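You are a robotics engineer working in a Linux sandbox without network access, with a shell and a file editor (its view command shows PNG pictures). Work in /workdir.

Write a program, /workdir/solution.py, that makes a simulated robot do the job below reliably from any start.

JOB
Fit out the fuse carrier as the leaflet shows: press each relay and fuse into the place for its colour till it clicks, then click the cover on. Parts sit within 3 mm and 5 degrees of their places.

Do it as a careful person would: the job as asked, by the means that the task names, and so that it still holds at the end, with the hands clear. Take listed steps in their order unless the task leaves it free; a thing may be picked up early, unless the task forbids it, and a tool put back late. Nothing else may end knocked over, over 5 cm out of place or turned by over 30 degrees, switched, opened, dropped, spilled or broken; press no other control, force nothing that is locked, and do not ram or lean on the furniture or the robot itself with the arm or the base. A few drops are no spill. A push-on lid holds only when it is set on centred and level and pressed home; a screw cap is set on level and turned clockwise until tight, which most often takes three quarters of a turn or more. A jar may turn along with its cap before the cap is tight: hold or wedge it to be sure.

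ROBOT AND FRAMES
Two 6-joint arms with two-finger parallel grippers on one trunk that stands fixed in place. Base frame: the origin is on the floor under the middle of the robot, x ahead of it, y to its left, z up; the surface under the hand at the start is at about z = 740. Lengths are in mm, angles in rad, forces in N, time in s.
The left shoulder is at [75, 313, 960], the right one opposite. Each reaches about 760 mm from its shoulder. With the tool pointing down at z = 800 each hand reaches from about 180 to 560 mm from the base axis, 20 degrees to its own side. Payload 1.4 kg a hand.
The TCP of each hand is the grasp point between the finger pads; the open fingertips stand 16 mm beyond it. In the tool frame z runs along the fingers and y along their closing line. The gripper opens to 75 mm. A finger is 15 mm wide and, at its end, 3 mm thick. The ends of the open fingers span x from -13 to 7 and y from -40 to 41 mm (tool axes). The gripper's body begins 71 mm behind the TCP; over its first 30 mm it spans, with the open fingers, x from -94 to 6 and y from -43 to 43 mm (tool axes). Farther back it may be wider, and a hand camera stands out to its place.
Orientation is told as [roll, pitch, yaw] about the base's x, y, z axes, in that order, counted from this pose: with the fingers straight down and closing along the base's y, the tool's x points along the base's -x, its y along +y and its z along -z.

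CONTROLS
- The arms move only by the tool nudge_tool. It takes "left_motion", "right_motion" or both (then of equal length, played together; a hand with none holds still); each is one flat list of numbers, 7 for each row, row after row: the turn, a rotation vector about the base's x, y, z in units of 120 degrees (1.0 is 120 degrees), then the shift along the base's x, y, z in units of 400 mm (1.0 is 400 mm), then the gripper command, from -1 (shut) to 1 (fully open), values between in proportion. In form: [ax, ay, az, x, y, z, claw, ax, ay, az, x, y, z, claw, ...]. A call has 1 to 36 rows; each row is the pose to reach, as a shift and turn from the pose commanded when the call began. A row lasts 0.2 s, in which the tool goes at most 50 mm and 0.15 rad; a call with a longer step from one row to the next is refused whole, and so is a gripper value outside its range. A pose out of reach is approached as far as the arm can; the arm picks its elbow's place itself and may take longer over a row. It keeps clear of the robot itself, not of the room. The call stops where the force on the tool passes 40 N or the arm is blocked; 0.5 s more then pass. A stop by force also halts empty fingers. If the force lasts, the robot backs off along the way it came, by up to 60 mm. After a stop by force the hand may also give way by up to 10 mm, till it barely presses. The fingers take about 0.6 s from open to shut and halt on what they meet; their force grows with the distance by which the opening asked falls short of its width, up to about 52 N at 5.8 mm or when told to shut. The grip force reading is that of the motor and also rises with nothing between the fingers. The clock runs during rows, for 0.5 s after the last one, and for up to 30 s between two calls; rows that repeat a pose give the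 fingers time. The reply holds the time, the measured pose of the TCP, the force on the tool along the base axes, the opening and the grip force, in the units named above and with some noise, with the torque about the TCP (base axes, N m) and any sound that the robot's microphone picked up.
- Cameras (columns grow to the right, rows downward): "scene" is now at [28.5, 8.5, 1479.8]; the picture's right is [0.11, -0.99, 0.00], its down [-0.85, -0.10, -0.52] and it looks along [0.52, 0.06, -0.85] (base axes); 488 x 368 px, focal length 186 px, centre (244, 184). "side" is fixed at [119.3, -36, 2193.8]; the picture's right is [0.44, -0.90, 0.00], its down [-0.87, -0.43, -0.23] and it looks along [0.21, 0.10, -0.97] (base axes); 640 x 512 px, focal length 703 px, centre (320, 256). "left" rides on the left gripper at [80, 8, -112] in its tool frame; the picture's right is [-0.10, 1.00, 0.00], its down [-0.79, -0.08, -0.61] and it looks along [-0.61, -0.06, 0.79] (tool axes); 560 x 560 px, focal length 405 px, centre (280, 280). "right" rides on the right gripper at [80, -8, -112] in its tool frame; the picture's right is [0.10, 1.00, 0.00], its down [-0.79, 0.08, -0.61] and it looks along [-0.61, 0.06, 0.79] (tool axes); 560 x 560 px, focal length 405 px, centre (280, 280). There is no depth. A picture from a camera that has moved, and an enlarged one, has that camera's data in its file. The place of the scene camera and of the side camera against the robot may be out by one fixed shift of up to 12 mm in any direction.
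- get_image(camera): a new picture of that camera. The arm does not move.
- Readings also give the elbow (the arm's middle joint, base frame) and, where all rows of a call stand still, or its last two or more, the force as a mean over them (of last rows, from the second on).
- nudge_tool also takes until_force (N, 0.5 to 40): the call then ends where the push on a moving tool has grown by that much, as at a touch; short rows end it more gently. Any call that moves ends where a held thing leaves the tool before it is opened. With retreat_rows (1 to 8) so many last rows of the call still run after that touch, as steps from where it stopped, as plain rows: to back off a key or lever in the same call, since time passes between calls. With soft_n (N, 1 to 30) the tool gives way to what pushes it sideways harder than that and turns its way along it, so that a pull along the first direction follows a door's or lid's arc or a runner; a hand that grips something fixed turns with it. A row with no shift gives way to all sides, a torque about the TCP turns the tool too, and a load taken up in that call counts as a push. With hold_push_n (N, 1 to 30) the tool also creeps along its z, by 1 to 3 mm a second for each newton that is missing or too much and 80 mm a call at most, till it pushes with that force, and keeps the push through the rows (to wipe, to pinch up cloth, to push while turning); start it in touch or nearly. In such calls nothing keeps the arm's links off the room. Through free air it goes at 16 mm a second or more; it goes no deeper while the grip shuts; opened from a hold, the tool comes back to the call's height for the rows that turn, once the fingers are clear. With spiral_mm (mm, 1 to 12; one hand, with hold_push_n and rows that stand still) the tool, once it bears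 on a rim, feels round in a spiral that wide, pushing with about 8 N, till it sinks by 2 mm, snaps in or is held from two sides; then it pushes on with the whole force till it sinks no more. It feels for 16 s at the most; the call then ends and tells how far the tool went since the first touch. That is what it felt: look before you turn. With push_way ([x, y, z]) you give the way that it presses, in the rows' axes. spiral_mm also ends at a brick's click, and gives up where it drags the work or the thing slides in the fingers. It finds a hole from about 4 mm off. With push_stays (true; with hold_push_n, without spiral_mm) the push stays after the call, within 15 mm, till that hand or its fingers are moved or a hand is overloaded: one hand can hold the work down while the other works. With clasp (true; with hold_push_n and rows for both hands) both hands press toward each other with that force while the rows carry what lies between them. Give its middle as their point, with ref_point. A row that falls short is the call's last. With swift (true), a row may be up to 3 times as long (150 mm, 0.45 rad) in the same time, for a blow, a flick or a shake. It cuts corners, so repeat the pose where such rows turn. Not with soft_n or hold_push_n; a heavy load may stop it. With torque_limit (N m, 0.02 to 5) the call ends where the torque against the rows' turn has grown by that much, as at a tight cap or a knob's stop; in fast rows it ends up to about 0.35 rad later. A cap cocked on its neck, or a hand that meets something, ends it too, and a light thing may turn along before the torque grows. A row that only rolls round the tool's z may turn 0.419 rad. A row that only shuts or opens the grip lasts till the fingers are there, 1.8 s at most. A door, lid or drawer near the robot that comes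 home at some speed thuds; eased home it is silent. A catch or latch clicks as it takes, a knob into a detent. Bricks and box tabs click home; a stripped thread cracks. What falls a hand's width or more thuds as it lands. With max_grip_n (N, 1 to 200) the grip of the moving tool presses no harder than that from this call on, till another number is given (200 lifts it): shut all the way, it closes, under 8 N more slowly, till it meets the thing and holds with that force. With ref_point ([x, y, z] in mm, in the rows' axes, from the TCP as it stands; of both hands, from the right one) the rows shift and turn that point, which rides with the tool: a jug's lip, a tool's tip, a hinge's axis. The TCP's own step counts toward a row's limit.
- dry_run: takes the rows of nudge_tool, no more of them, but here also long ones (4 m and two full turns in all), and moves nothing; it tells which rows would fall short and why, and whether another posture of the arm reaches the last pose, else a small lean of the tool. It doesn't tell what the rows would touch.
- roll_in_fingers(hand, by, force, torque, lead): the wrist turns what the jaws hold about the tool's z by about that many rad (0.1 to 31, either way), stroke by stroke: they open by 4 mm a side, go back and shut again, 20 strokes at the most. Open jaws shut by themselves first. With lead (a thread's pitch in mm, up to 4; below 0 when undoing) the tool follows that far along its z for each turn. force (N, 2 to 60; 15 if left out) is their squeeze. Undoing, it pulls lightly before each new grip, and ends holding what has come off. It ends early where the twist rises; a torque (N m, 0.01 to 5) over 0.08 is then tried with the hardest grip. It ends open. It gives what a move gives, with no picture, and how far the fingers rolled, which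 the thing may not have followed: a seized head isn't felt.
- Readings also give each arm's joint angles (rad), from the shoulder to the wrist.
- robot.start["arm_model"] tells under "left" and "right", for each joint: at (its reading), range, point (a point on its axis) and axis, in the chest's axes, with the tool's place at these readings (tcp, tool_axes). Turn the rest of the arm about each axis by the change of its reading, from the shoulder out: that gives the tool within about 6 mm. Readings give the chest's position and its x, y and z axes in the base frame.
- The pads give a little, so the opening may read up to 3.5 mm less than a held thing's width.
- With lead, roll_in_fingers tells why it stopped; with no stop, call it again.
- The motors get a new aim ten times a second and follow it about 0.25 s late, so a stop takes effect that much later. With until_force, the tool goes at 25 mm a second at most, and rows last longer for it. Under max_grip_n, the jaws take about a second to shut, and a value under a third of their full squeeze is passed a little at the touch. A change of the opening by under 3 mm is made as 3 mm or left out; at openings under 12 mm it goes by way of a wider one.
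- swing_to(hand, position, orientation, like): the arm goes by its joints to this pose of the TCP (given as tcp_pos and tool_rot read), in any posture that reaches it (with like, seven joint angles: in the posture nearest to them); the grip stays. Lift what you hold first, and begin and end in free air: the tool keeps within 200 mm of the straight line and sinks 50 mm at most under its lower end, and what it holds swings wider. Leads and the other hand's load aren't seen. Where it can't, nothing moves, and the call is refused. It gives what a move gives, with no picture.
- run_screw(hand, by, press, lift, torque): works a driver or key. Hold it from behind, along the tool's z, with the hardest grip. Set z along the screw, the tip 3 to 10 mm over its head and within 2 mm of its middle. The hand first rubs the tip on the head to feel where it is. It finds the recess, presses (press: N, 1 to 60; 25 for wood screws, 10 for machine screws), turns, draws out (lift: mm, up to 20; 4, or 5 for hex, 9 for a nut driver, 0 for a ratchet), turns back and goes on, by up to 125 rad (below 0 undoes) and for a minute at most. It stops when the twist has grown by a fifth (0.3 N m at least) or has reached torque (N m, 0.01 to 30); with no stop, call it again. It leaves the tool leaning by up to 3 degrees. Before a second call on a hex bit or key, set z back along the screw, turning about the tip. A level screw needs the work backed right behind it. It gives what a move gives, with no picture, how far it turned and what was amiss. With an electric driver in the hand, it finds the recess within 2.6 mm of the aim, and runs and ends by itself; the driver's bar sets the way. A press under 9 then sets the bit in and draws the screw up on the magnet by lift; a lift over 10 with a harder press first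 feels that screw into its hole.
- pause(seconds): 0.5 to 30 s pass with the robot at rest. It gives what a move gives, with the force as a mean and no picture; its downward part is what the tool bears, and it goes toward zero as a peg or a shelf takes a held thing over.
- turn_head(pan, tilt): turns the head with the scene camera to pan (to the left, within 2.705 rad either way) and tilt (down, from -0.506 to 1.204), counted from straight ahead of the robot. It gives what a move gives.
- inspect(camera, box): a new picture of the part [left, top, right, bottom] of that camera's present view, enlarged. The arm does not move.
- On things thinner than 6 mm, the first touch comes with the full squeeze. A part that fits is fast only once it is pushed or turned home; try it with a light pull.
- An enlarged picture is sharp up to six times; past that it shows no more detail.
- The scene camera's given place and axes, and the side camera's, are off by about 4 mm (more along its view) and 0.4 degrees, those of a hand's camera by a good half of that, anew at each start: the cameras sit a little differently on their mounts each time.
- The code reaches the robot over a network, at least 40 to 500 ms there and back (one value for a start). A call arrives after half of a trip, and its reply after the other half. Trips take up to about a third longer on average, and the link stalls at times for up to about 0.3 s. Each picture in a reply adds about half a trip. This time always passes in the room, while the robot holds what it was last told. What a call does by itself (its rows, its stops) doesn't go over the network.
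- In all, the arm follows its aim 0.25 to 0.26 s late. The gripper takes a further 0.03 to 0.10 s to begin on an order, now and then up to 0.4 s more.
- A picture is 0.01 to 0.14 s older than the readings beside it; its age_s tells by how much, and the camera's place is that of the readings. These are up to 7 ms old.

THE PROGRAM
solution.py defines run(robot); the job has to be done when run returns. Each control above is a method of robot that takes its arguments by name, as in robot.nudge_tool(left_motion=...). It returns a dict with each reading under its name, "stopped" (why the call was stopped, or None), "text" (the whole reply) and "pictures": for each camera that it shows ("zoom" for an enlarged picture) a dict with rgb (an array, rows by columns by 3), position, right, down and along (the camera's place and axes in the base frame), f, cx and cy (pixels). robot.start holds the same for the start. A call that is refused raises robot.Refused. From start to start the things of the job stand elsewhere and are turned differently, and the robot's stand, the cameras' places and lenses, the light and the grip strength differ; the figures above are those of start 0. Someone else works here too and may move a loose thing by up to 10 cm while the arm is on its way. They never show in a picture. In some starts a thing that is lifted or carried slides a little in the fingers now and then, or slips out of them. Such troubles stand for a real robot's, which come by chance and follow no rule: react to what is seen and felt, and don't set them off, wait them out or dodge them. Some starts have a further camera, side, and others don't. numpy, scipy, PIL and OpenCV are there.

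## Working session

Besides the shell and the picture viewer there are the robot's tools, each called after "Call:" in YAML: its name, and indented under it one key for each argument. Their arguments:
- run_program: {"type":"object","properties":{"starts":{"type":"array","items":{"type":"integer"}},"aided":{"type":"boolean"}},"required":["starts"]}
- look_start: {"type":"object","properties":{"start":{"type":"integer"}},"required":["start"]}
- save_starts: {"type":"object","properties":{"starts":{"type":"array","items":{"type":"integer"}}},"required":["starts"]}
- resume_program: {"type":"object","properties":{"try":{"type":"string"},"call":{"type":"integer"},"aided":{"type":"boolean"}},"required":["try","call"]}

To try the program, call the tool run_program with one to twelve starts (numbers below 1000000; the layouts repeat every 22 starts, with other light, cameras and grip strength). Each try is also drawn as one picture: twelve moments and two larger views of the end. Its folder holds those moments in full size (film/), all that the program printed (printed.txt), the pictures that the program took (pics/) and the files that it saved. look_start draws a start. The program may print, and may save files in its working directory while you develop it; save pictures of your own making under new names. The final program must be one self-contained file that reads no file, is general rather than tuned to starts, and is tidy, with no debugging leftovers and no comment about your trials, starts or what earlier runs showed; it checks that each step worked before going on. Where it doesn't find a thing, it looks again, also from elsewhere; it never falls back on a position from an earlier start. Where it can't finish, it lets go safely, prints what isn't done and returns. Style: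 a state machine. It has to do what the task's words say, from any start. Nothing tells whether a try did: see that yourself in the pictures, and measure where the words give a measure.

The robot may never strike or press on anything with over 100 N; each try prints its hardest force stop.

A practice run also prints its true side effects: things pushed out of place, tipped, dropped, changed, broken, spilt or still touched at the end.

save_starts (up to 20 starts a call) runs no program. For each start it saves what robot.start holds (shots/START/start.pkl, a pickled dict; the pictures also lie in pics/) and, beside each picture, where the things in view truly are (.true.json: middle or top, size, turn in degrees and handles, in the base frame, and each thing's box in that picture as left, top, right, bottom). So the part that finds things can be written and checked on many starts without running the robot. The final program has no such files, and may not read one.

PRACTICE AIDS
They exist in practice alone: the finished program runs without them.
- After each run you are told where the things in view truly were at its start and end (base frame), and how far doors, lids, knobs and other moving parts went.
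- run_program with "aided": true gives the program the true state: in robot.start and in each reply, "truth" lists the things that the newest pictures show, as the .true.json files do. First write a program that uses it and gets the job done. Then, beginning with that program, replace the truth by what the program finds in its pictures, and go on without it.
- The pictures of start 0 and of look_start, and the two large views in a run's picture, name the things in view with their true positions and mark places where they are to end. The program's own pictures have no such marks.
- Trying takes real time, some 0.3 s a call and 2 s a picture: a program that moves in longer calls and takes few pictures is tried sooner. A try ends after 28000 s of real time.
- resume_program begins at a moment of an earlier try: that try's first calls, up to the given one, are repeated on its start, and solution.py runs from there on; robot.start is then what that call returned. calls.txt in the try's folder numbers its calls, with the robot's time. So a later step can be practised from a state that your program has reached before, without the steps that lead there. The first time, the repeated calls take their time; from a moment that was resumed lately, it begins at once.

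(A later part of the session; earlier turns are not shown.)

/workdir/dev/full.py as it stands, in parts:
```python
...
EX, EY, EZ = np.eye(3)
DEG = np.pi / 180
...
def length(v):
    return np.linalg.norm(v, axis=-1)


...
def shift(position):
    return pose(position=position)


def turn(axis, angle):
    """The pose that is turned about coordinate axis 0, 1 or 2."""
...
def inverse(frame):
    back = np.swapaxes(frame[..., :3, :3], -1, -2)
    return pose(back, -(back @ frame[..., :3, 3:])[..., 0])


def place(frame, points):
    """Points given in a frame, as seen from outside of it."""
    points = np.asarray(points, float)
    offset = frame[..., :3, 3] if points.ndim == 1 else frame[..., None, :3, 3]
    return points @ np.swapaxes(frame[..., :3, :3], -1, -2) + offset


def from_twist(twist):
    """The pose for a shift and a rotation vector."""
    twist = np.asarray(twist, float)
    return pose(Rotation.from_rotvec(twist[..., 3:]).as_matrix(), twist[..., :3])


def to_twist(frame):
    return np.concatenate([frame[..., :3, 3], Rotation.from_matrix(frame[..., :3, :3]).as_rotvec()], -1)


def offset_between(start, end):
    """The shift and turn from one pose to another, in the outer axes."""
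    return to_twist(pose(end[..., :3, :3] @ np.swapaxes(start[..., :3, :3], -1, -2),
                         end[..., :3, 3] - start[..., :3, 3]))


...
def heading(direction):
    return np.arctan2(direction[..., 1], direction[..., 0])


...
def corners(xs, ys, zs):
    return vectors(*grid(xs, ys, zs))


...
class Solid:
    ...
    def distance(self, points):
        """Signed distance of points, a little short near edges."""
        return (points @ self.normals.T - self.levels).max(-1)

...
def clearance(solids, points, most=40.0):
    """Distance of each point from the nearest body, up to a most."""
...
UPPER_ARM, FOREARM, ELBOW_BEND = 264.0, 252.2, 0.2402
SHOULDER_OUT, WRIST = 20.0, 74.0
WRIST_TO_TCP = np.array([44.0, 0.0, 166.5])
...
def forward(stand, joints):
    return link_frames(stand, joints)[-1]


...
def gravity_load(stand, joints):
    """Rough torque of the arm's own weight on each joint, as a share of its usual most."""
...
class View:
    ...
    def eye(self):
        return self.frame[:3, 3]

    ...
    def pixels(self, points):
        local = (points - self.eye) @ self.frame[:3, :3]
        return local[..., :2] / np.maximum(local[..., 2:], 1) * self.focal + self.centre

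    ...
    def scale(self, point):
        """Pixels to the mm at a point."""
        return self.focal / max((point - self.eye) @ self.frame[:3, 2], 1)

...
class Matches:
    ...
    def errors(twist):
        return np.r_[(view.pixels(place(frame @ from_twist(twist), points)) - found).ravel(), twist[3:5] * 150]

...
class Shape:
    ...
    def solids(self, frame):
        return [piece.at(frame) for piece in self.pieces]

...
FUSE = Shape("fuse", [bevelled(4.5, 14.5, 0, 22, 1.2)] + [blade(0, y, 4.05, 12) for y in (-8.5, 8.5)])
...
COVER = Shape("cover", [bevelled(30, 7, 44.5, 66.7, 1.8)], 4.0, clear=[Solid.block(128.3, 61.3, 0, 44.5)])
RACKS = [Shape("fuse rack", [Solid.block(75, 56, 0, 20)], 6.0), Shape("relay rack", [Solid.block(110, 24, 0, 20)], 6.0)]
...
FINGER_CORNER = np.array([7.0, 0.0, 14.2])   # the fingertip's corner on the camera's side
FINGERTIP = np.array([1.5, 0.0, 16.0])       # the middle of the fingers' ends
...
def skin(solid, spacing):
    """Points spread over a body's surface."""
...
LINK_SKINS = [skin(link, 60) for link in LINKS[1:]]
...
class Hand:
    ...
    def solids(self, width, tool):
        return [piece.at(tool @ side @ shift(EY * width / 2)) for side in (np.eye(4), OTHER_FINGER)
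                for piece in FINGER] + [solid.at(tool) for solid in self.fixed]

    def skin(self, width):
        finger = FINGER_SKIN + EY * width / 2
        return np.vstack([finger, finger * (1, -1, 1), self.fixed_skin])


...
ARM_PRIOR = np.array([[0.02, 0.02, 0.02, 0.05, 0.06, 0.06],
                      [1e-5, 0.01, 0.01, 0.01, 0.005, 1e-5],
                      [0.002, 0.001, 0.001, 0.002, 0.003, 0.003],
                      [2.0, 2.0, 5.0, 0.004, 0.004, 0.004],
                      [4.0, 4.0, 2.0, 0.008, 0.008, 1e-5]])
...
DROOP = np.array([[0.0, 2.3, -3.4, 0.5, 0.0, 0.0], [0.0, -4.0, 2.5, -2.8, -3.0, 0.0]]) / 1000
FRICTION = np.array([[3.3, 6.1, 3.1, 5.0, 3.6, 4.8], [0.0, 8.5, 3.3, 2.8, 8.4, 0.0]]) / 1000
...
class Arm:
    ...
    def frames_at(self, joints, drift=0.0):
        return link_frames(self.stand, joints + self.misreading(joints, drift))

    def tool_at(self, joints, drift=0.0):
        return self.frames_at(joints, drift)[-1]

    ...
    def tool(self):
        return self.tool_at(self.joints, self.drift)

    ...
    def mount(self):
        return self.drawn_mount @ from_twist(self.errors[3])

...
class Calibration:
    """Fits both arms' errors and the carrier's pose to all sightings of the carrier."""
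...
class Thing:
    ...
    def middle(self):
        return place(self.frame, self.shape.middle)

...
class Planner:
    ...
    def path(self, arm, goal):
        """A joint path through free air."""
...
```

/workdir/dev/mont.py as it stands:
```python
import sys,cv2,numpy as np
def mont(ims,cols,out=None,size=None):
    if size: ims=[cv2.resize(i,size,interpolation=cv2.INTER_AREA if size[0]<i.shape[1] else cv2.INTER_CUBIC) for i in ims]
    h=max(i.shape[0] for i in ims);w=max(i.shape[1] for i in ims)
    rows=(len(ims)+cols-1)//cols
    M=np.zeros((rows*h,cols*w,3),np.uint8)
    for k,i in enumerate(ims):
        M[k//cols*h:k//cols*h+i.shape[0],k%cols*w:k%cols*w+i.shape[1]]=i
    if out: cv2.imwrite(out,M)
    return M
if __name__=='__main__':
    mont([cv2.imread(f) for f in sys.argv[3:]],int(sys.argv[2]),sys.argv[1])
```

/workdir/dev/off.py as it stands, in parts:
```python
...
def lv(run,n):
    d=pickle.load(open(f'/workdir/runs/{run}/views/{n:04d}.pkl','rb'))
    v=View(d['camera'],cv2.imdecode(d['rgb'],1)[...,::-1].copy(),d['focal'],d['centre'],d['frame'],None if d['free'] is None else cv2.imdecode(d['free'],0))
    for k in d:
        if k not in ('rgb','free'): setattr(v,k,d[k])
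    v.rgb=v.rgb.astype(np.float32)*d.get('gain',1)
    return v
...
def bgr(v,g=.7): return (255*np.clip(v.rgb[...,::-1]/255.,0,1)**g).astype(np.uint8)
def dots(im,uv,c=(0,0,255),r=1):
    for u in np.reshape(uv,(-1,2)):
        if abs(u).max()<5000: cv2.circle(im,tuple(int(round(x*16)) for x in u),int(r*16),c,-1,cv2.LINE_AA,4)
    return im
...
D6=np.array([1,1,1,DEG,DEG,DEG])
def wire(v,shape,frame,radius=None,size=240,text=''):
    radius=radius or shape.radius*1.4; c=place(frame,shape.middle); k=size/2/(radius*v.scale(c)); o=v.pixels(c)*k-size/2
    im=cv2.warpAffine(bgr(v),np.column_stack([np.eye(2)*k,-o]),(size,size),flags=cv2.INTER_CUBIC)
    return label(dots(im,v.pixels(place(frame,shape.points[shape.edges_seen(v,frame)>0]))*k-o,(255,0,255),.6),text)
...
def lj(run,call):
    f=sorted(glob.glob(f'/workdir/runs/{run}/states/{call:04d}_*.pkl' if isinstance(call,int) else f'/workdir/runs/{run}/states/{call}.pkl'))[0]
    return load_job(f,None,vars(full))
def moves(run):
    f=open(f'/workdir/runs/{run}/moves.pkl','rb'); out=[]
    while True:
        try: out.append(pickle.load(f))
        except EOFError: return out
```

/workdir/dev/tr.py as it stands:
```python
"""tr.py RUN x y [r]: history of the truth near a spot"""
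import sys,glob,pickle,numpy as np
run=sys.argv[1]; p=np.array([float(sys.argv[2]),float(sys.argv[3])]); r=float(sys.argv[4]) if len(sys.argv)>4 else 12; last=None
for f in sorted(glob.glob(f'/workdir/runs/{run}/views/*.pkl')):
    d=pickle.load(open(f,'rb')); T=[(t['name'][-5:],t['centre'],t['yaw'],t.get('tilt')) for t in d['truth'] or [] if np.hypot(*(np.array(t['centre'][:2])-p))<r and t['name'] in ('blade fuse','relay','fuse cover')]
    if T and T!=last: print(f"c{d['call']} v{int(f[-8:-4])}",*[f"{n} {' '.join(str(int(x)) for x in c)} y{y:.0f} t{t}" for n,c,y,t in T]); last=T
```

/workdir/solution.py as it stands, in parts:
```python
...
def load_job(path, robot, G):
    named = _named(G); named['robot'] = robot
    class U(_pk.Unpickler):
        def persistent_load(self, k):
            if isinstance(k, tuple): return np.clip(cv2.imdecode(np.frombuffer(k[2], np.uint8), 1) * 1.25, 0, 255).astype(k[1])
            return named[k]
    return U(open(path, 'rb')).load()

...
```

```bash
cd /workdir/dev && ./lg 025_start6 93 270 | grep -E "reach|held|put down|laid|handover" | cut -d' ' -f1,4- | cut -c1-120 | head -44; awk '{c=substr($1,2)+0} c>=900 && c<=977' ../runs/025_start6/log.txt | grep -E "blue|examined|seen" | cut -c1-150
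```

```text
c93   reach right black [ 332.56 -379.87 751.78] 42.00 [-82.5]
c102   held [0] [-82.58] [0.84] [-0.03 -0.27 13.05] inf
c102   put down 2.39 3.02
c105   laid [-0.17 1.51 -0.79 0.36 -0.09 -0.1 ] [246.64 -46.22 751.78]
c107   reach left black [252. -32. 751.78] 42.00 [75.]
c116   held [0] [74.88] [0.84] [-0.32 -0.93 13.58] inf
c116   handover 0.73 [0.31 0.4 0.46]
c129   held [1] [-22.52] [0.89] [ 1.12 -0.16 14.15] inf
c129   put down -0.27 0.39
c132   laid [ 0.29 -0.56 0.15 -0.06 0.03 -0.21] [296. 56. 750.88]
c134   reach left black [296. 56. 766.08] 36.00 [-0.]
c137   reach left black [300.39 50.1 766.08] 36.00 [-0.]
c144   held [1] [0.16] [0.93] [ 0.12 -0.31 13.81] inf
c144   put down -0.26 0.39
c147   laid [ 0.84 -0.7 -1.51 -0.09 -0.1 0.04] [296. 56. 750.88]
c149   reach left black [296. 56. 766.08] 36.00 [-0.]
c156   held [1] [-0.09] [1.] [-0.37 -0.29 13.19] inf
c156   put down -0.25 0.40
c159   laid [ 0.73 -0.78 -1.56 -0.13 -0.05 -0.01] [274. 34. 750.88]
c161   reach left black [274. 34. 766.08] 36.00 [-0.]
c170   held [1] [-0.15] [0.86] [-1.04 -0.27 14.79] inf
c170   put down -0.26 0.39
c173   laid [ 0.41 -1.01 -1.49 -0.17 -0. 0.07] [274. 34. 750.88]
c175   reach left black [274. 34. 766.08] 36.00 [-0.]
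c182   held [1] [0.32] [0.93] [-0.7 -0.3 13.72] inf
c182   put down -0.26 0.39
c185   laid [ 0.76 -0.25 -1.63 -0.16 0.01 0.05] [296. 56. 750.88]
c187   reach left black [296. 56. 766.08] 36.00 [-0.]
c194   held [1] [0.05] [0.93] [-1.09 -0.33 13.54] inf
c194   put down -0.26 0.39
c197   laid [-0.03 -1.25 -1.84 0.02 0.19 -0.16] [296. 56. 750.88]
c199   reach left black [296. 56. 766.08] 36.00 [-0.]
c206   held [1] [-0.19] [0.93] [-1.14 -0.32 13.88] inf
c206   put down -0.26 0.39
c209   laid [ 1.1 0.11 -1.04 0.04 0.27 0.08] [296. 56. 750.88]
c211   reach left black [296. 56. 766.08] 36.00 [-0.]
c218   held [1] [0.] [1.] [-0.37 -0.3 12.52] inf
c218   put down -0.26 0.39
c221   laid [ 0.68 -0.19 -1.77 -0.38 0.05 0.2 ] [274. 34. 750.88]
c223   reach left black [274. 34. 766.08] 36.00 [-0.]
c230   held [1] [-0.08] [0.93] [ 0.18 -0.29 14.35] inf
c230   put down -0.25 0.40
c233   laid [-0.39 -1.02 -1.91 -0.1 -0.06 0.04] [296. 56. 750.88]
c235   reach left black [296. 56. 766.08] 42.00 [-37.5]
c948 v204 1193s   reach right blue [ 650.97 -164.08 744.28] 0.00 [54.]
c950 v205 1197s   examined 147.26 0.48 0.97 0.69
c950 v205 1197s   seen 0.48 0.97 0.69 [-89.05 -33.38 33.57 68.85 69.37 -71.36] 39.68
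c950 v205 1197s   reach right blue [ 558.73 -177.62 794.28] 0.00 [29.49]
c952 v206 1200s   examined 37.70 0.42 0.98 0.47
c952 v206 1200s   seen 0.42 0.98 0.47 [ 13.04 30.5 -15.57 -50.01 11.02 -17.99] 39.44
c952 v206 1206s   reach right blue [ 562.24 -169.74 791.89] 0.00 [55.53]
c954 v207 1210s   examined 124.85 0.59 0.98 1.00
c954 v207 1210s   seen 0.59 0.98 1.00 [-3.42 -8.87 27.48 -4.79 91.36 38.94] 41.09
c954 v207 1210s   reach right blue [ 541.42 -172.94 802.78] 41.00 [-37.5]
c956 v208 1213s   examined 131.69 0.55 0.97 0.95
c956 v208 1213s   seen 0.55 0.97 0.95 [ 1.26 10.49 -0.27 0.24 1.03 0.37] 39.57
c977 v210 1225s   found fuse blue [ 650.65 -161.54 744.28] 66.72 0.78 0.84 1.00
c977 v210 1225s   reach right blue [ 542.46 -162.35 802.78] 41.00 [-22.5]
```

```bash
cd /workdir/dev && for a in "025_start9 773 785" "025_start6 672 686" "025_start6 798 806" "025_start6 1150 1163" "025_start6 1178 1191"; do ./lg $a | grep -E "reach|seen|grasp|settle" | cut -d' ' -f1,2,4- | cut -c1-120; echo; done; python tr.py 025_start6 721 88 70 | head -20; python tr.py 025_start6 523 107 40 | head
```

```text
c773 v192   reach left orange [585.99 219.13 744.81] 35.00 [75.]
c775 v193   seen 0.87 0.94 1.00 [ 6.55 9.13 0.32 0.17 -0.69 -0.92] 0.14
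c775 v193   reach left orange [592.71 228.3 744.81] 41.00 [67.5]
c777 v194   seen 0.86 0.93 1.00 [-3.74 -1.59 -0.54 0.04 -0.18 -0.33] -0.59
c778 v194   settle [1.6 0.04 1.66]
c779 v194   settle [-1.92 0.41 0.05]
c780 v194   settle [1.05 0.3 2.31]
c781 v194   settle [ 1.63 0.88 -2.28]
c784 v194   at grasp [ 3.64 1.1 6.94 -0.04 -0.68 -0.02] [-1.6 0.3 1.8]

c676 v148   reach left yellow [676.82 216.53 744.28] 35.00 [-135.]
c678 v149   seen 0.80 0.83 0.82 [ 0.09 2.73 0.25 -0.06 -0.34 0.94] 0.20
c679 v149   settle [2.62 1.49 2.9 ]
c680 v149   settle [2.62 1.39 2.03]
c681 v149   settle [ 0.3 1.41 -1.76]
c682 v149   settle [-0.64 1.32 -0.66]
c685 v149   at grasp [ 8.16 -0.63 8.43 -0.7 -1.98 -0.05] [3.3 1.6 2.4]

c798 v175   reach left yellow [674.77 215.6 744.28] 35.00 [-135.]
c800 v176   seen 0.79 0.81 0.74 [ 0.12 3.27 0.67 0.14 -0.41 1.13] 0.57
c801 v176   settle [ 2.36 1.24 -0.61]
c802 v176   settle [-0.19 1.18 0.31]
c805 v176   at grasp [ 6.37 -1.11 7.74 -0.71 -1.37 -0.35] [0.6 0.1 3.1]

c1153 v243   reach left green [516.55 103.85 747.23] 35.00 [-82.5]
c1155 v244   seen 0.83 0.95 0.91 [-0.73 0.95 -1.06 -0.36 -2.01 0.3 ] -0.82
c1156 v244   settle [ 0.04 2.64 -0.36]
c1157 v244   settle [-1.48 3.36 -1.21]
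c1158 v244   settle [0.83 1.7 0.89]
c1159 v244   settle [ 0.56 1.73 -2.11]
c1162 v244   at grasp [ 0.55 2.59 5.98 -0.43 -0.21 0.26] [-1.9 0.5 2.7]

c1179 v246   reach left green [516.32 104.72 747.07] 35.00 [-75.]
c1181 v247   seen 0.83 0.92 1.00 [-7.1 -6.06 -3.34 14.68 8.82 0.42] -0.43
c1181 v247   reach left green [507.13 102.13 744.28] 35.00 [-97.5]
c1183 v248   seen 0.84 0.91 1.00 [-0.93 -1.49 0.45 0.38 -0.34 -0.02] 0.30
c1184 v248   settle [1.85 3.15 0.97]
c1185 v248   settle [-1.61 4.18 -1.2 ]
c1186 v248   settle [0.65 2.32 0.8 ]
c1187 v248   settle [0.75 1.08 0.86]
c1190 v248   at grasp [ 2.67 1.08 7.29 -0.66 -0.83 0.08] [-1.3 0.6 2.3]

c9 v1  fuse 721 88 744 y82 t90
c559 v132  fuse 720 84 744 y89 t90
c581 v135  fuse 719 84 744 y91 t90
c601 v138  fuse 719 82 744 y94 t90
c621 v141  fuse 715 109 744 y95 t90
c641 v144  fuse 678 135 744 y96 t90
c9 v1  fuse 523 107 746 y123 t71
c1141 v242  fuse 518 107 746 y121 t73
c1167 v245  fuse 508 103 744 y121 t90
c1195 v249  fuse 519 109 744 y121 t90
```

```bash
cd /workdir/dev && cat > t4.py <<'EOF'
from off import *
np.set_printoptions(precision=1)
for r in sys.argv[1:]:
    M=moves(r)
    for name,y in (('left',300),('right',-300)):
        S=shift((60,y,960)); rows=[]
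        for m in M:
            if m['arm']!=name or m['goal'] is None or m['stopped']: continue
            A=np.vstack([m['aim0'],m['aims']]); way=np.zeros(6)
            for s in np.diff(A,axis=0): way=np.clip(way+s/.004,-1,1)
            if length(m['force'])>3 or abs(A[-1]-A[-2]).max()>.03: continue
            load=gravity_load(S,m['q1']); pred=A[-1]-(DROOP[0]+DROOP[1]*load+(FRICTION[0]+FRICTION[1]*abs(load))*way)
            rows.append(np.r_[m['call'],offset_between(forward(S,pred),forward(S,m['q1']))/D6])
        R=np.array(rows)
        print(r,name,*[f'{a}:{np.median(R[(R[:,0]>=a)&(R[:,0]<a+200),1:4],axis=0)}' for a in range(0,1500,200) if ((R[:,0]>=a)&(R[:,0]<a+200)).sum()>5])
EOF
python t4.py 025_start6 025_start9 025_start10 025_start5; grep -c swing_to ../runs/025*/calls.txt; python - <<'EOF'
from off import *
ims=[]
for run,c,n in (('025_start9',777,194),('025_start6',678,149),('025_start6',1155,244),('025_start6',1183,248)):
    j=lj(run,c); v=lv(run,n); im=wire(v,FUSE,j.seen,42,400,f'{run} {n}')
    T=j.seen@j.reach.grip; p=place(T,np.vstack([corners((-4,7),np.array([0,3])*s+s*j.reach.opening/2,16) for s in (1,-1)]))
    cc=place(j.seen,FUSE.middle); k=200/(42*v.scale(cc)); dots(im,(v.pixels(p)-v.pixels(cc))*k+200,(0,0,255),2); ims.append(im)
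cv2.imwrite('/workdir/v/m1.png',np.hstack(ims))
EOF
```

```text
025_start6 left 0:[ 0.  -0.2 -0.7] 200:[ 0.5  0.3 -0.6] 400:[ 0.4 -0.8 -0.3] 600:[0.5 0.1 0. ] 800:[ 0.9  0.7 -0.2] 1000:[0.3 2.7 0. ] 1200:[0.7 2.  1.2]
025_start6 right 0:[-0.2  0.9  0.2] 200:[ 0.2 -0.8 -0.5] 400:[-0.2 -1.1  0.2] 600:[-0.4  0.   0.7] 800:[-0.7 -0.6 -0.1] 1000:[ 0.4  0.4 -0. ] 1200:[ 0.4 -0.3 -0.1]
025_start9 left 0:[-0.1  0.1 -1. ] 200:[-0.3  0.3 -0.5] 400:[ 0.7 -0.4  0.2] 600:[0.6 0.2 0.6] 800:[0.1 0.7 0.3]
025_start9 right 0:[-0.  -0.2 -0.5] 200:[-0.3 -0.1 -0.5] 400:[ 0.2  0.8 -0.2] 600:[0.6 0.  0.2] 800:[-0.1  0.1 -0.9]
025_start10 left 0:[-0.3  0.  -0.2] 200:[0.2 2.2 0.4] 400:[0.6 2.4 0.7] 600:[0.8 2.2 0.6] 800:[ 0.1  2.8 -0.6]
025_start10 right 0:[-0.4 -0.7 -0.6] 200:[-0.2  0.5 -0.1] 400:[-0.3  0.7 -0.5] 600:[-0.1  0.3 -0.8] 800:[-0.3  0.7  0.4]
025_start5 left 0:[ 0.4 -0.2 -0.2] 200:[-0.1 -0.3 -0. ] 400:[-0.1 -0.7  0.1] 600:[0.7 0.1 0. ] 800:[-0.4 -0.7  0.6]
025_start5 right 0:[ 0.5 -0.1 -0.1] 200:[0.  0.5 0.5] 400:[-0.6 -0.4  0.3] 600:[-0.1 -0.1  0.6] 800:[ 3.  -2.5  1.5] 1000:[-1.5 -5.1 -7.2] 1200:[-0.3 -1.4 -3.7]
../runs/025_start10/calls.txt:3
../runs/025_start5/calls.txt:6
../runs/025_start6/calls.txt:3
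../runs/025_start9/calls.txt:3
```

View /workdir/v/m1.png

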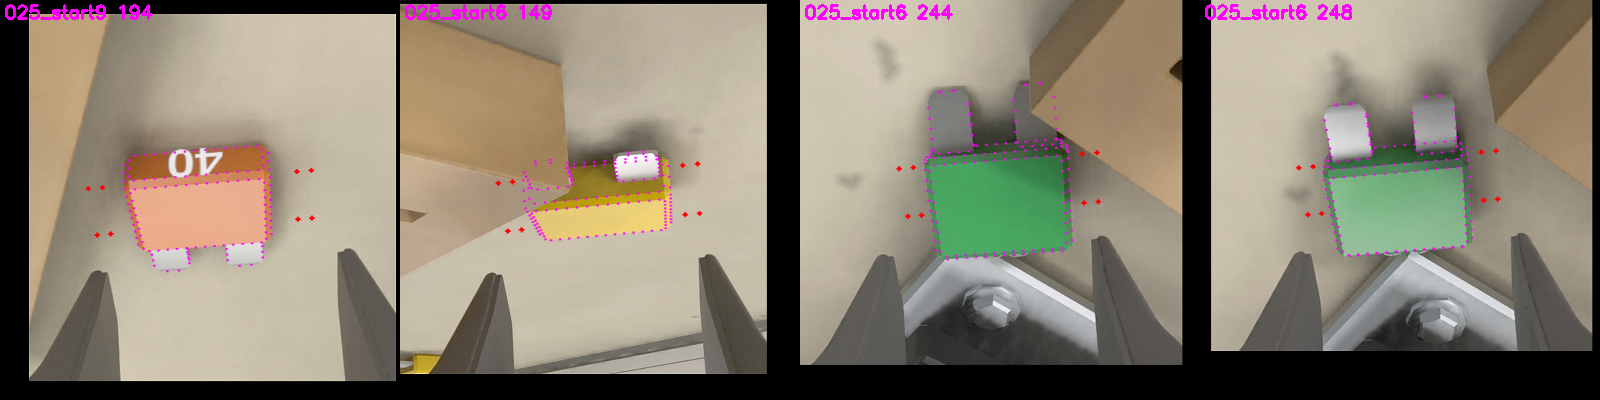

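```bash
cd /workdir/dev && python tr.py 025_start9 594 210 30 | head -5; python - <<'EOF'
from off import *
ims=[]
for run,c,n,e in (('025_start9',777,194,784),('025_start6',678,149,685),('025_start6',1155,244,1162),('025_start6',1183,248,1190)):
    j=lj(run,c); v=lv(run,n); arm=j.reach.arm; T=arm.tool
    cc=place(T,FINGERTIP); im=wire(v,FUSE,shift(cc-FUSE.middle),30,400,f'{run} {n}')
    k=200/(30*v.scale(cc)); o=v.pixels(cc)*k-200
    im=cv2.warpAffine(bgr(v),np.column_stack([np.eye(2)*k,-o]),(400,400),flags=cv2.INTER_CUBIC)
    p=place(T,np.vstack([corners(7,s*arm.width/2+np.array([0,3+(16-z)*.2])*s,z) for s in (1,-1) for z in (16,12,8,4,0)]))
    dots(im,(v.pixels(p)-v.pixels(cc))*k+200,(0,0,255),2); ims.append(im)
    m=[m for m in moves(run) if m['call']==e][0]; q=m['q1']; Tq=arm.tool_at(q); fr=arm.frames_at(q)
    sk=place(Tq,arm.hand.skin(arm.width)); names=['carrier','plate']+['bolt']*4
    S=j.scene.solids(j.thing); d=[(round(s.distance(sk).min(),1),i,s.corners.mean(0).round(),arm.hand.skin(arm.width)[s.distance(sk).argmin()].round()) for i,s in enumerate(S)]
    print(run,arm.width,'q',q,'tip in part',place(inverse(j.seen)@Tq,FINGERTIP),'tip z',place(Tq,FINGERTIP)[2]-j.scene.table,sorted(d,key=lambda x:x[0])[:2],'links',[clearance(S,place(f,p)).min().round() for f,p in zip(fr[2:],LINK_SKINS)])
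    print('  racks',[(t.middle.round(1),round(heading(t.frame[:3,0])/DEG,1)) for t in j.scene.things if t.shape is RACKS[0]],place(j.seen,FUSE.middle),[(t['name'],t['centre']) for t in v.truth])
cv2.imwrite('/workdir/v/m1.png',np.hstack(ims))
EOF
```

```text
c9 v1  fuse 594 210 744 y108 t90
c643 v164  fuse 593 211 744 y-74 t90
c789 v195  fuse 606 214 744 y-79 t90
c813 v199  fuse 598 215 775 y2 t90
025_start9 41.0 q [-0.1   1.14  0.9   0.86 -0.36  1.06] tip in part [-4.66 -3.38  7.25] tip z 8.634111073195413 [(np.float64(8.3), 27, array([499., 222., 750.]), array([  7., -28.,  -4.])), (np.float64(95.3), 26, array([809., -59., 844.]), array([-57.,  33., -27.]))] links [np.float64(40.0), np.float64(40.0)]
  racks [(array([498.9, 221.7, 750.3]), np.float64(84.2))] [589.   226.71 744.26] [('blade fuse', [470.0, -91.0, 785.0]), ('blade fuse', [482.0, 20.0, 785.0]), ('blade fuse', [479.0, -8.0, 785.0]), ('blade fuse', [593.0, 211.0, 744.0]), ('blade fuse', [473.0, -63.0, 785.0]), ('blade fuse', [485.0, 48.0, 785.0]), ('blade fuse', [476.0, -35.0, 785.0]), ('blade fuse', [644.0, 1.0, 744.0]), ('relay', [524.0, -83.0, 789.0]), ('relay', [530.0, -27.0, 789.0]), ('relay', [536.0, 28.0, 789.0]), ('relay', [518.0, -139.0, 789.0]), ('fuse cover', [623.0, -414.0, 773.0]), ('fuse rack', [505.0, 219.0, 750.0]), ('leaflet', [804.0, -64.0, 873.0]), ('relay rack', [408.0, -344.0, 750.0])]
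025_start6 35.1 q [-0.    1.36  0.61  0.59 -0.66  0.83] tip in part [-8.58  5.41 16.39] tip z 13.427373647973695 [(np.float64(12.1), 17, array([579., 193., 750.]), array([  7., -25.,  -4.])), (np.float64(139.5), 1, array([552., -76., 742.]), array([-27., -25.,  -4.]))] links [np.float64(40.0), np.float64(40.0)]
  racks [(array([579.2, 193. , 749.8]), np.float64(78.9))] [677.14 219.35 744.58] [('blade fuse', [549.0, 23.0, 785.0]), ('blade fuse', [706.0, -13.0, 744.0]), ('blade fuse', [489.0, 59.0, 744.0]), ('blade fuse', [404.0, 72.0, 744.0]), ('blade fuse', [654.0, -158.0, 744.0]), ('blade fuse', [523.0, 107.0, 746.0]), ('blade fuse', [367.0, -16.0, 744.0]), ('blade fuse', [678.0, 220.0, 744.0]), ('relay', [598.0, -1.0, 789.0]), ('relay', [587.0, -56.0, 789.0]), ('relay', [576.0, -111.0, 789.0]), ('relay', [565.0, -166.0, 789.0]), ('fuse cover', [602.0, -482.0, 773.0]), ('fuse rack', [584.0, 191.0, 750.0]), ('leaflet', [868.0, -54.0, 873.0]), ('relay rack', [438.0, -360.0, 750.0])]
025_start6 35.1 q [-0.41  1.09  1.    0.88 -0.14  0.64] tip in part [-4.11  0.75  8.93] tip z 9.756899239054178 [(np.float64(0.7), 25, array([579., 193., 750.]), array([ 7., 22.,  7.])), (np.float64(12.8), 1, array([552., -76., 742.]), array([ -4., -18.,  16.]))] links [np.float64(40.0), np.float64(40.0)]
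  racks [(array([579.2, 193. , 749.8]), np.float64(78.9))] [516.32 104.72 746.24] [('blade fuse', [549.0, 23.0, 785.0]), ('blade fuse', [706.0, -13.0, 744.0]), ('blade fuse', [538.0, -32.0, 785.0]), ('blade fuse', [533.0, -59.0, 785.0]), ('blade fuse', [527.0, -87.0, 785.0]), ('blade fuse', [518.0, 107.0, 746.0]), ('blade fuse', [367.0, -16.0, 744.0]), ('blade fuse', [544.0, -4.0, 785.0]), ('relay', [598.0, -1.0, 789.0]), ('relay', [587.0, -56.0, 789.0]), ('relay', [576.0, -111.0, 789.0]), ('relay', [566.0, -166.0, 791.0]), ('fuse cover', [602.0, -482.0, 773.0]), ('fuse rack', [584.0, 192.0, 750.0]), ('leaflet', [868.0, -54.0, 873.0]), ('relay rack', [438.0, -360.0, 750.0])]
025_start6 35.1 q [-0.44  1.09  1.    0.9  -0.09  0.61] tip in part [-3.86  2.41 10.02] tip z 8.819149539769683 [(np.float64(6.8), 25, array([579., 193., 750.]), array([ 7., 22.,  2.])), (np.float64(12.4), 0, array([552., -76., 763.]), array([-27., -18.,  -4.]))] links [np.float64(40.0), np.float64(40.0)]
  racks [(array([579.2, 193. , 749.8]), np.float64(78.9))] [506.27 100.72 744.72] [('blade fuse', [549.0, 23.0, 785.0]), ('blade fuse', [706.0, -13.0, 744.0]), ('blade fuse', [538.0, -32.0, 785.0]), ('blade fuse', [533.0, -59.0, 785.0]), ('blade fuse', [527.0, -87.0, 785.0]), ('blade fuse', [508.0, 103.0, 744.0]), ('blade fuse', [367.0, -16.0, 744.0]), ('blade fuse', [544.0, -4.0, 785.0]), ('relay', [598.0, -1.0, 789.0]), ('relay', [587.0, -56.0, 789.0]), ('relay', [576.0, -111.0, 789.0]), ('relay', [566.0, -166.0, 791.0]), ('fuse cover', [602.0, -482.0, 773.0]), ('fuse rack', [584.0, 192.0, 750.0]), ('leaflet', [868.0, -54.0, 873.0]), ('relay rack', [438.0, -360.0, 750.0])]
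```

View /workdir/v/m1.png

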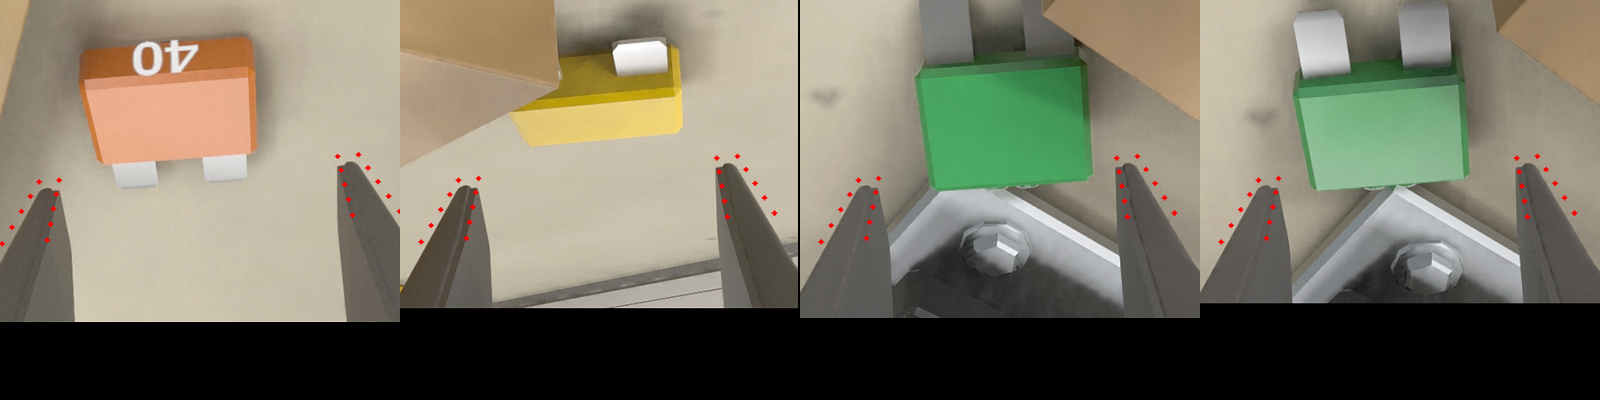

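```bash
cd /workdir/dev && cat ../src/i_calibration.py | sed -n 1,70p; cat > t5.py <<'EOF'
from off import *
np.set_printoptions(precision=2)
def sights(run):
    out=[]
    for f in sorted(glob.glob(f'/workdir/runs/{run}/states/*_GRASP*')+glob.glob(f'/workdir/runs/{run}/states/*_DRAG*')):
        j=load_job(f,None,vars(full)); a=j.reach.arm; m=place(j.seen,j.thing.shape.middle)
        if j.thing.shape is COVER: continue
        c=place(j.seen,(j.thing.shape.corners.min(0)+j.thing.shape.corners.max(0))/2)
        T=[np.array(t['centre']) for t in j.rig.reply.get('truth',[]) if t['name'] in('relay','blade fuse')]
        if T:
            t=min(T,key=lambda t:length(t-c)); out.append((int(f.split('/')[-1][:4]),a.name,c-t,a.joints,a.drift))
    return out,j
if __name__=='__main__':
  for run in sys.argv[1:]:
    S,j=sights(run); med=np.median([s[2] for s in S],0); print(run,med,[(a.errors[1]*1e3).round().tolist()+(a.errors[2]*1e3).round().tolist() for a in j.rig.arms])
    for n in ('left','right'): print('  ',n,np.sort([round(length((s[2]-med)[:2]),1) for s in S if s[1]==n]))
    for s in S:
        if 5<length((s[2]-med)[:2])<20: print('    ',s[0],s[1],s[2]-med,s[3],s[4].round())
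EOF
python t5.py 025_start9 025_start6 025_start5 025_start10
```

```text
# ------------------------------------------------------------- calibration

class Calibration:
    """Fits both arms' errors and the carrier's pose to all sightings of the carrier."""

    SIGHTING_SPREAD = np.array([0.6, 0.6, 0.6, 0.003, 0.003, 0.003])
    CARRIER_SPREAD = np.array([6.0, 6.0, 1.0, 0.01])

    def __init__(self, arms, carrier):
        self.arms = arms
        self.first_guess = self.carrier = carrier
        self.unknowns = np.zeros(4 + 2 * ARM_PRIOR.size)
        self.sightings = {arm.name: [] for arm in arms}
        self.fingertips = {}
        self.solve()

    def add(self, arm, view, carrier):
        """Take in one more sighting, and drop any that can't be squared with the others."""
        def miss(sighting):
            joints, drift, seen = sighting
            return length((arm.tool_at(joints, drift) @ arm.mount @ seen - self.carrier)[:3, 3])

        sightings = self.sightings[arm.name]
        sightings.append((arm.joints, arm.drift, inverse(view.frame) @ carrier))
        self.solve()
        while len(sightings) > 3 and max(misses := [miss(sighting) for sighting in sightings]) > 12:
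            trace("  dropped sighting", np.array(misses))
            del sightings[np.argmax(misses)]
            self.solve()

    def carrier_at(self, unknowns):
        x, y, z, yaw = unknowns[:4] * self.CARRIER_SPREAD
        return self.first_guess @ shift((x, y, z)) @ turn(2, yaw)

    def errors_at(self, unknowns):
        return zip(self.arms, unknowns[4:].reshape(2, -1, 6) * ARM_PRIOR)

    def solve(self):
        data = {}
        for arm in self.arms:
            if self.sightings[arm.name]:
                joints, drifts, seen = map(np.array, zip(*self.sightings[arm.name]))
                data[arm.name] = joints, gravity_load(arm.drawn_stand, joints), drifts, seen

        def residuals(unknowns):
            back = inverse(self.carrier_at(unknowns))
            out = [unknowns]
            for arm, (offset, sag, play, seat, stand) in self.errors_at(unknowns):
                mount = arm.drawn_mount @ from_twist(seat)
                if arm.name in data:
                    joints, loads, drifts, seen = data[arm.name]
                    tools = forward(arm.drawn_stand @ from_twist(stand), joints + offset + sag * loads + play * drifts)
                    misses = (to_twist(back @ tools @ mount @ seen) / self.SIGHTING_SPREAD).ravel()
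                    out.append(misses / (1 + (misses / 8) ** 2) ** 0.25)
                if arm.name in self.fingertips:
                    out.append((place(mount, self.fingertips[arm.name]) - FINGER_CORNER) / 0.25)
            return np.concatenate(out)

        self.unknowns = least_squares(residuals, self.unknowns, method="lm", xtol=1e-3, ftol=1e-3).x
        self.carrier = self.carrier_at(self.unknowns)
        for arm, errors in self.errors_at(self.unknowns):
            arm.errors = errors
025_start9 [-5.75  3.68  0.12] [[0.0, -1.0, -0.0, -6.0, 0.0, 0.0, -2.0, -1.0, 0.0, 1.0, -4.0, -2.0], [0.0, 3.0, 9.0, 8.0, 3.0, 0.0, -2.0, -1.0, 0.0, -1.0, 1.0, -0.0]]
   left [ 0.7  1.   1.8  2.5  2.6  3.   3.1  3.2  3.4  3.9  5.3  5.4  5.5  6.5  7.2  8.2 12.  13.8 14.8]
   right [4.4 6.1]
     93 right [ 3.1  -5.21  0.99] [-0.34  0.4   2.18  0.7   0.05  0.24] [ 1.  1.  0. -1.  1.  1.]
     249 left [-2.96 -4.46 -0.47] [-1.04  0.51  1.95  0.54  0.11  1.99] [-1.  1.  0.  0.  1.  1.]
     348 left [0.07 6.47 0.53] [-0.1   0.86  1.37  0.44 -0.12  1.36] [-1.  1. -1.  1. -1.  1.]
     370 left [ 9.4  10.11  3.1 ] [-0.19  1.35  0.51  1.09  0.78 -1.47] [ 1.  1. -1.  1.  1. -1.]
     659 left [8.51 8.51 2.2 ] [-0.26  1.29  0.62  0.92  0.76 -1.31] [ 1.  1. -1.  1.  1. -1.]
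     673 left [-3.17 -4.44  0.  ] [-1.06  0.72  1.56  0.73 -0.26  1.26] [-1. -1. -1.  1. -0. -0.]
     724 left [-2.75  4.57 -0.26] [ 0.25  0.97  1.18  0.9  -0.12 -1.85] [-1.  1. -1.  1.  0. -0.]
     777 left [3.55 6.3  0.15] [-0.08  1.1   0.87  0.95 -0.36  1.08] [ 1. -1.  1. -1. -1.  1.]
     805 left [11.38  9.43  2.19] [-0.07  1.28  0.52  1.17 -0.38  1.21] [ 1.  1. -1.  1. -1.  1.]
     877 left [6.72 4.69 0.32] [-0.34  1.11  0.96  0.44 -0.35  0.42] [-1.  1. -1. -1. -1.  1.]
025_start6 [-4.83  1.86 -0.59] [[-0.0, 2.0, 0.0, 11.0, 4.0, -0.0, -2.0, -0.0, 0.0, 1.0, -2.0, 1.0], [-0.0, 6.0, 5.0, 17.0, -4.0, -0.0, -1.0, -0.0, -0.0, 1.0, -0.0, 1.0]]
   left [0.4 0.4 0.5 0.8 0.8 0.9 0.9 1.  1.1 1.1 1.2 1.3 1.4 1.4 1.6 1.9 2.1 2.1 2.1 2.1 2.1 2.2 2.2 2.3 2.5 2.7 3.1 3.4 3.4 3.9 4.2 4.7 4.8 6. ]
   right [ 0.9  0.9  1.   1.8  2.2  2.8  3.2  7.8 15.  17.9]
     95 right [ 3.15 -7.1   1.2 ] [-0.22  0.55  1.94  0.77 -0.02 -0.25] [ 1.  1.  0. -0. -1. -1.]
     615 left [1.85 5.71 1.49] [-0.35  1.26  0.9   0.07 -0.28  1.01] [-1.  1. -1. -1. -1.  1.]
     956 right [-17.82   1.81   7.95] [ 0.35  0.52  1.82  0.19 -0.31  0.48] [ 1. -0.  1. -1. -0.  0.]
     979 right [-15.02   0.53   7.84] [ 0.31  0.72  1.37  0.67 -0.17  0.5 ] [ 1.  0. -1. -1. -0.  0.]
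025_start5 [-0.16 -1.53 -0.18] [[-0.0, -2.0, 5.0, 3.0, 3.0, -0.0, -2.0, -1.0, 0.0, 0.0, -1.0, 0.0], [0.0, 2.0, 10.0, 9.0, 4.0, 0.0, -1.0, -0.0, 0.0, -0.0, 1.0, 0.0]]
   left [0.5 0.7 0.8 1.1 1.7 1.8 1.9 2.  2.9 3.6 3.6 4.9]
   right [0.4 0.5 0.7 0.8 0.9 1.  1.5 1.6 1.6 1.7 1.9]
025_start10 [-0.86 -2.13 -0.36] [[0.0, -0.0, 2.0, 3.0, 1.0, -0.0, -1.0, -0.0, 0.0, 0.0, -1.0, -1.0], [0.0, 4.0, 3.0, 4.0, 1.0, -0.0, -2.0, -0.0, -0.0, -2.0, -2.0, -1.0]]
   left [0.1 0.9 1.1 1.3 1.4 1.6 1.6 2.  2.5 3.9 4.1]
   right [0.2 0.4 0.6 0.9 1.2 1.6 1.6 1.7 1.8 4.2]
```

```bash
cd /workdir/dev && cat > t6.py <<'EOF'
from off import *
np.set_printoptions(precision=2)
for run in sys.argv[1:]:
    j=load_job(sorted(glob.glob(f'/workdir/runs/{run}/states/*'))[0],None,vars(full)); C=j.calibration
    for a in j.rig.arms:
        R=np.array([to_twist(inverse(C.carrier)@a.tool_at(q,d)@a.mount@s)/D6 for q,d,s in C.sightings[a.name]])
        print(run,a.name,'rms',np.sqrt((R**2).mean(0)),'off',a.errors[0]/DEG,'seat',a.errors[3]/D6,'stand',a.errors[4]/D6)
        if run==sys.argv[1] and a.name=='left':
            for r,(q,d,s) in zip(R,C.sightings[a.name]): print('   ',r,q,round(length(s[:3,3])))
EOF
python t6.py 025_start9 025_start6 025_start10; grep -E "tips|dropped" ../runs/025_start9/log.txt
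```

```text
025_start9 left rms [1.73 3.22 0.6  0.12 0.12 0.22] off [ 0.68  1.85 -1.34  4.01 -0.67  4.66] seat [-2.8   0.71  0.44  0.14 -0.09  0.01] stand [ 3.88 -0.51 -0.73  0.43 -0.56  0.  ]
    [ 0.7  -0.99  0.41 -0.18 -0.09  0.1 ] [-0.9   0.62  1.11  1.11  0.31  0.69] 338
    [ 0.23 -0.32  0.58 -0.17  0.02 -0.11] [-0.57  0.58  0.93  1.25 -0.17 -0.73] 384
    [-1.63  0.66 -0.61  0.06  0.17 -0.03] [-0.35  0.56  2.01 -0.17 -0.53 -1.86] 234
    [ 0.75 -0.68 -0.06 -0.06 -0.16  0.17] [-0.91  0.5   2.24 -0.45  0.3   1.9 ] 221
    [-0.21 -0.24 -0.2   0.09 -0.05 -0.27] [-0.33  0.54  1.68  0.49 -0.75  1.59] 281
    [ 3.42 -2.16  0.46 -0.09 -0.14 -0.12] [-0.86  0.58  1.71  0.28  0.58 -1.77] 212
    [ 0.92 -2.67 -1.6  -0.08  0.15 -0.33] [-0.39  0.98  1.1   0.83 -0.48 -1.76] 199
    [-2.22  7.64  0.07  0.16 -0.22  0.26] [-0.67  1.06  0.63  1.31 -0.22  1.88] 209
    [ 1.15 -1.2  -0.06 -0.07  0.09 -0.11] [-0.79  0.52  1.67  0.43  0.05  1.77] 236
    [-1.62  1.88 -0.12  0.03  0.14  0.11] [-1.04  1.21  0.62  1.23  0.58  1.4 ] 211
    [-3.01  6.84  0.62  0.22  0.02  0.46] [-0.91  1.17  0.53  1.29  0.7  -1.75] 220
    [ 1.3  -0.43  0.45 -0.01  0.01 -0.09] [-0.63  0.55  1.46  0.67  0.03 -1.71] 261
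025_start9 right rms [0.54 0.37 0.21 0.07 0.07 0.11] off [ 0.52  0.26 -0.45  0.25 -0.95 -0.22] seat [-2.05  0.9  -2.99 -0.09  0.09  0.13] stand [-2.34  1.55 -0.49 -0.3  -0.53  0.  ]
025_start6 left rms [0.72 0.43 0.29 0.09 0.05 0.09] off [-0.12  0.42  0.27  0.61  1.   -2.22] seat [ 0.42  0.9   1.51  0.03 -0.05 -0.02] stand [-2.1   1.7   0.06  0.23 -0.59 -0.  ]
025_start6 right rms [0.78 0.76 0.76 0.14 0.07 0.15] off [ 0.21  0.59 -1.13  1.7  -0.4  -1.29] seat [-0.87  0.09 -3.06 -0.21 -0.01  0.3 ] stand [ 0.36  1.1   0.81 -0.41 -0.17  0.  ]
025_start10 left rms [0.99 0.41 0.37 0.08 0.08 0.12] off [-0.63  0.71 -0.58 -0.53  0.79 -2.94] seat [ 0.39 -3.23  0.19  0.13 -0.17 -0.12] stand [-3.79  2.12 -0.16  0.18 -0.47 -0.  ]
025_start10 right rms [0.84 0.61 0.39 0.04 0.06 0.1 ] off [-0.53  0.48 -0.07  1.08  0.27  2.07] seat [-0.11 -1.83  2.64 -0.05  0.14  0.17] stand [ 2.62 -1.6   0.74 -0.43 -0.56 -0.  ]
c49 v17 62s tips [ 6.94 3.11 14.13] [ 6.35 0.15 14.07]
c75 v29 101s tips [ 6.18 1.88 17.17] [ 6.87 0.04 13.55]
```

```bash
cd /workdir/dev && cat > t7.py <<'EOF'
from off import *
import os
np.set_printoptions(precision=2)
def gather(run):
    out={'left':[], 'right':[]}; fs=sorted(glob.glob(f'/workdir/runs/{run}/states/*_GRASP*')+glob.glob(f'/workdir/runs/{run}/states/*_DRAG*'))
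    for f in fs:
        j=load_job(f,None,vars(full)); a=j.reach.arm
        if j.thing.shape is COVER: continue
        c=place(j.seen,(j.thing.shape.corners.min(0)+j.thing.shape.corners.max(0))/2)
        T=[np.array(t['centre']) for t in j.rig.reply.get('truth',[]) if t['name'] in('relay','blade fuse')]
        t=min(T,key=lambda t:length(t-c))
        if length(t-c)<22 and t[2]<775: out[a.name].append((a.joints,a.drift,place(inverse(a.tool@a.mount),c),t))
    C=j.calibration
    return {a.name:dict(stand=a.drawn_stand,mount=a.drawn_mount,cal=C.sightings[a.name],tips=C.fingertips[a.name],pts=out[a.name],carrier=C.carrier) for a in j.rig.arms}
if not os.path.exists('/tmp/cal.pkl'): pickle.dump({r:gather(r) for r in ('025_start9','025_start6','025_start5','025_start10')},open('/tmp/cal.pkl','wb'))
D=pickle.load(open('/tmp/cal.pkl','rb'))
PR=dict(off=ARM_PRIOR[0],sag=ARM_PRIOR[1],play=ARM_PRIOR[2],seat=ARM_PRIOR[3],stand=ARM_PRIOR[4],gain=np.full(6,.02),sin=np.full(6,.01),cos=np.full(6,.01),links=np.array([3.,3,3,3,3,3]),twist=np.full(6,.015),tool=np.array([3,3,3,.05,.05,.05]),sign=np.full(6,.01),focal=np.array([.01,0,0,0,0,0]))
def fk(d,P,q,dr):
    g=lambda k:P.get(k,np.zeros(6)); load=gravity_load(d['stand'],q)
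    q=(q+g('off')+g('sag')*load+g('play')*dr+g('gain')*(q-[0,.8,1.3,.7,0,0])+g('sin')*np.sin(2*q)+g('cos')*np.cos(2*q)+g('sign')*np.tanh(load*8)).T; L=g('links'); W=g('twist')
    T=d['stand']@from_twist(g('stand'))@turn(2,q[0])@shift((SHOULDER_OUT+L[0],L[4],0))@turn(0,W[0])@turn(1,q[1])@shift(EZ*(UPPER_ARM+L[1]))@turn(0,W[1])@turn(2,W[2])@turn(1,q[2]-ELBOW_BEND)@shift(EZ*(FOREARM+L[2]))@turn(0,W[3])@turn(2,W[4])@turn(1,q[3]+ELBOW_BEND)@shift((L[5],0,WRIST+L[3]))@turn(2,W[5])@turn(0,-q[4])@turn(2,q[5])@from_twist(g('tool'))@shift(WRIST_TO_TCP)
    return T@d['mount']@from_twist(g('seat'))
def fit(d,keys,usepts):
    q,dr,seen=map(np.array,zip(*d['cal'])); q2,dr2,p,t=map(np.array,zip(*d['pts']))
    def parts(x):
        P={k:x[7+6*i:13+6*i]*PR[k] for i,k in enumerate(keys)}; C=d['carrier']@shift(x[:3]*(6,6,1))@turn(2,x[3]*.01)
        f=1+P.get('focal',[0])[0]; s=seen.copy(); s[:,2,3]*=f
        a=to_twist(inverse(C)@fk(d,P,q,dr)@s); E=fk(d,P,q2,dr2); b=np.einsum('nij,nj->ni',E[:,:3,:3],p*(1,1,f))+E[:,:3,3]-t
        return P,a,b,(place(d['mount']@from_twist(P['seat']),d['tips'])-FINGER_CORNER)/.25
    def res(x):
        P,a,b,c=parts(x); return np.concatenate([x,(a/Calibration.SIGHTING_SPREAD).ravel(),c,((b-x[4:7]*3)/.7).ravel()*usepts])
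    r=least_squares(res,np.zeros(7+6*len(keys)),method='lm',xtol=1e-4); P,a,b,c=parts(r.x)
    return 2*r.cost,P,np.sqrt((a[:,:3]**2).sum(1).mean()),np.sqrt(((b-b.mean(0))**2).sum(1).mean())
if __name__=='__main__':
  base=['off','sag','play','seat']
  for extra in ([],['stand'],['gain'],['sin','cos'],['links'],['twist'],['tool'],['sign'],['focal'],['links','twist','stand']):
    print(extra,*['%.0f/%.1f/%.1f'%(c,a,b) for c,P,a,b in (fit(D[r][n],base+extra,1) for r in D for n in('left','right'))])
EOF
time python t7.py
```

```text
[] 1801/4.1/5.2 62/0.9/0.9 226/1.3/1.3 179/1.6/1.7 110/1.0/1.4 79/0.9/1.1 160/1.3/1.6 167/1.4/1.6
['stand'] 1245/3.9/3.8 36/0.7/0.8 127/0.9/1.0 128/1.5/1.2 59/0.7/0.9 68/0.9/0.9 115/1.2/1.3 80/1.1/0.9
['gain'] 1316/4.2/3.7 59/0.9/0.9 175/1.1/1.1 161/1.5/1.6 93/1.0/1.1 74/0.8/1.1 145/1.3/1.4 159/1.4/1.5
['sin', 'cos'] 1138/3.9/3.2 54/0.8/0.7 164/1.1/1.1 134/1.3/1.4 86/0.9/1.1 70/0.8/1.1 123/1.2/1.3 133/1.3/1.3
['links'] 1216/4.0/3.5 58/0.9/1.0 166/1.1/1.1 172/1.5/1.6 91/1.0/1.0 76/0.9/1.1 135/1.3/1.3 154/1.3/1.4
['twist'] 1181/3.0/4.4 54/0.8/0.7 177/1.1/1.2 151/1.4/1.8 90/0.9/1.3 77/0.8/1.0 145/1.3/1.5 139/1.3/1.5
['tool'] 1745/4.0/5.1 57/0.9/0.8 211/1.3/1.3 171/1.5/1.7 107/0.9/1.4 64/0.8/1.0 145/1.3/1.5 159/1.4/1.5
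['sign'] 1690/3.8/5.0 59/0.9/0.9 207/1.2/1.3 176/1.6/1.7 100/0.9/1.3 74/0.8/1.0 135/1.1/1.5 162/1.3/1.6
['focal'] 1799/4.1/5.2 61/0.9/0.8 223/1.3/1.3 178/1.6/1.7 110/1.0/1.4 78/0.9/1.1 160/1.3/1.7 166/1.4/1.6
['links', 'twist', 'stand'] 624/2.7/2.6 31/0.6/0.8 111/0.9/0.9 102/1.2/1.3 52/0.7/0.9 62/0.8/0.9 102/1.1/1.1 67/1.0/0.9
real	0m21.765s
user	0m21.046s
sys	0m0.612s
```

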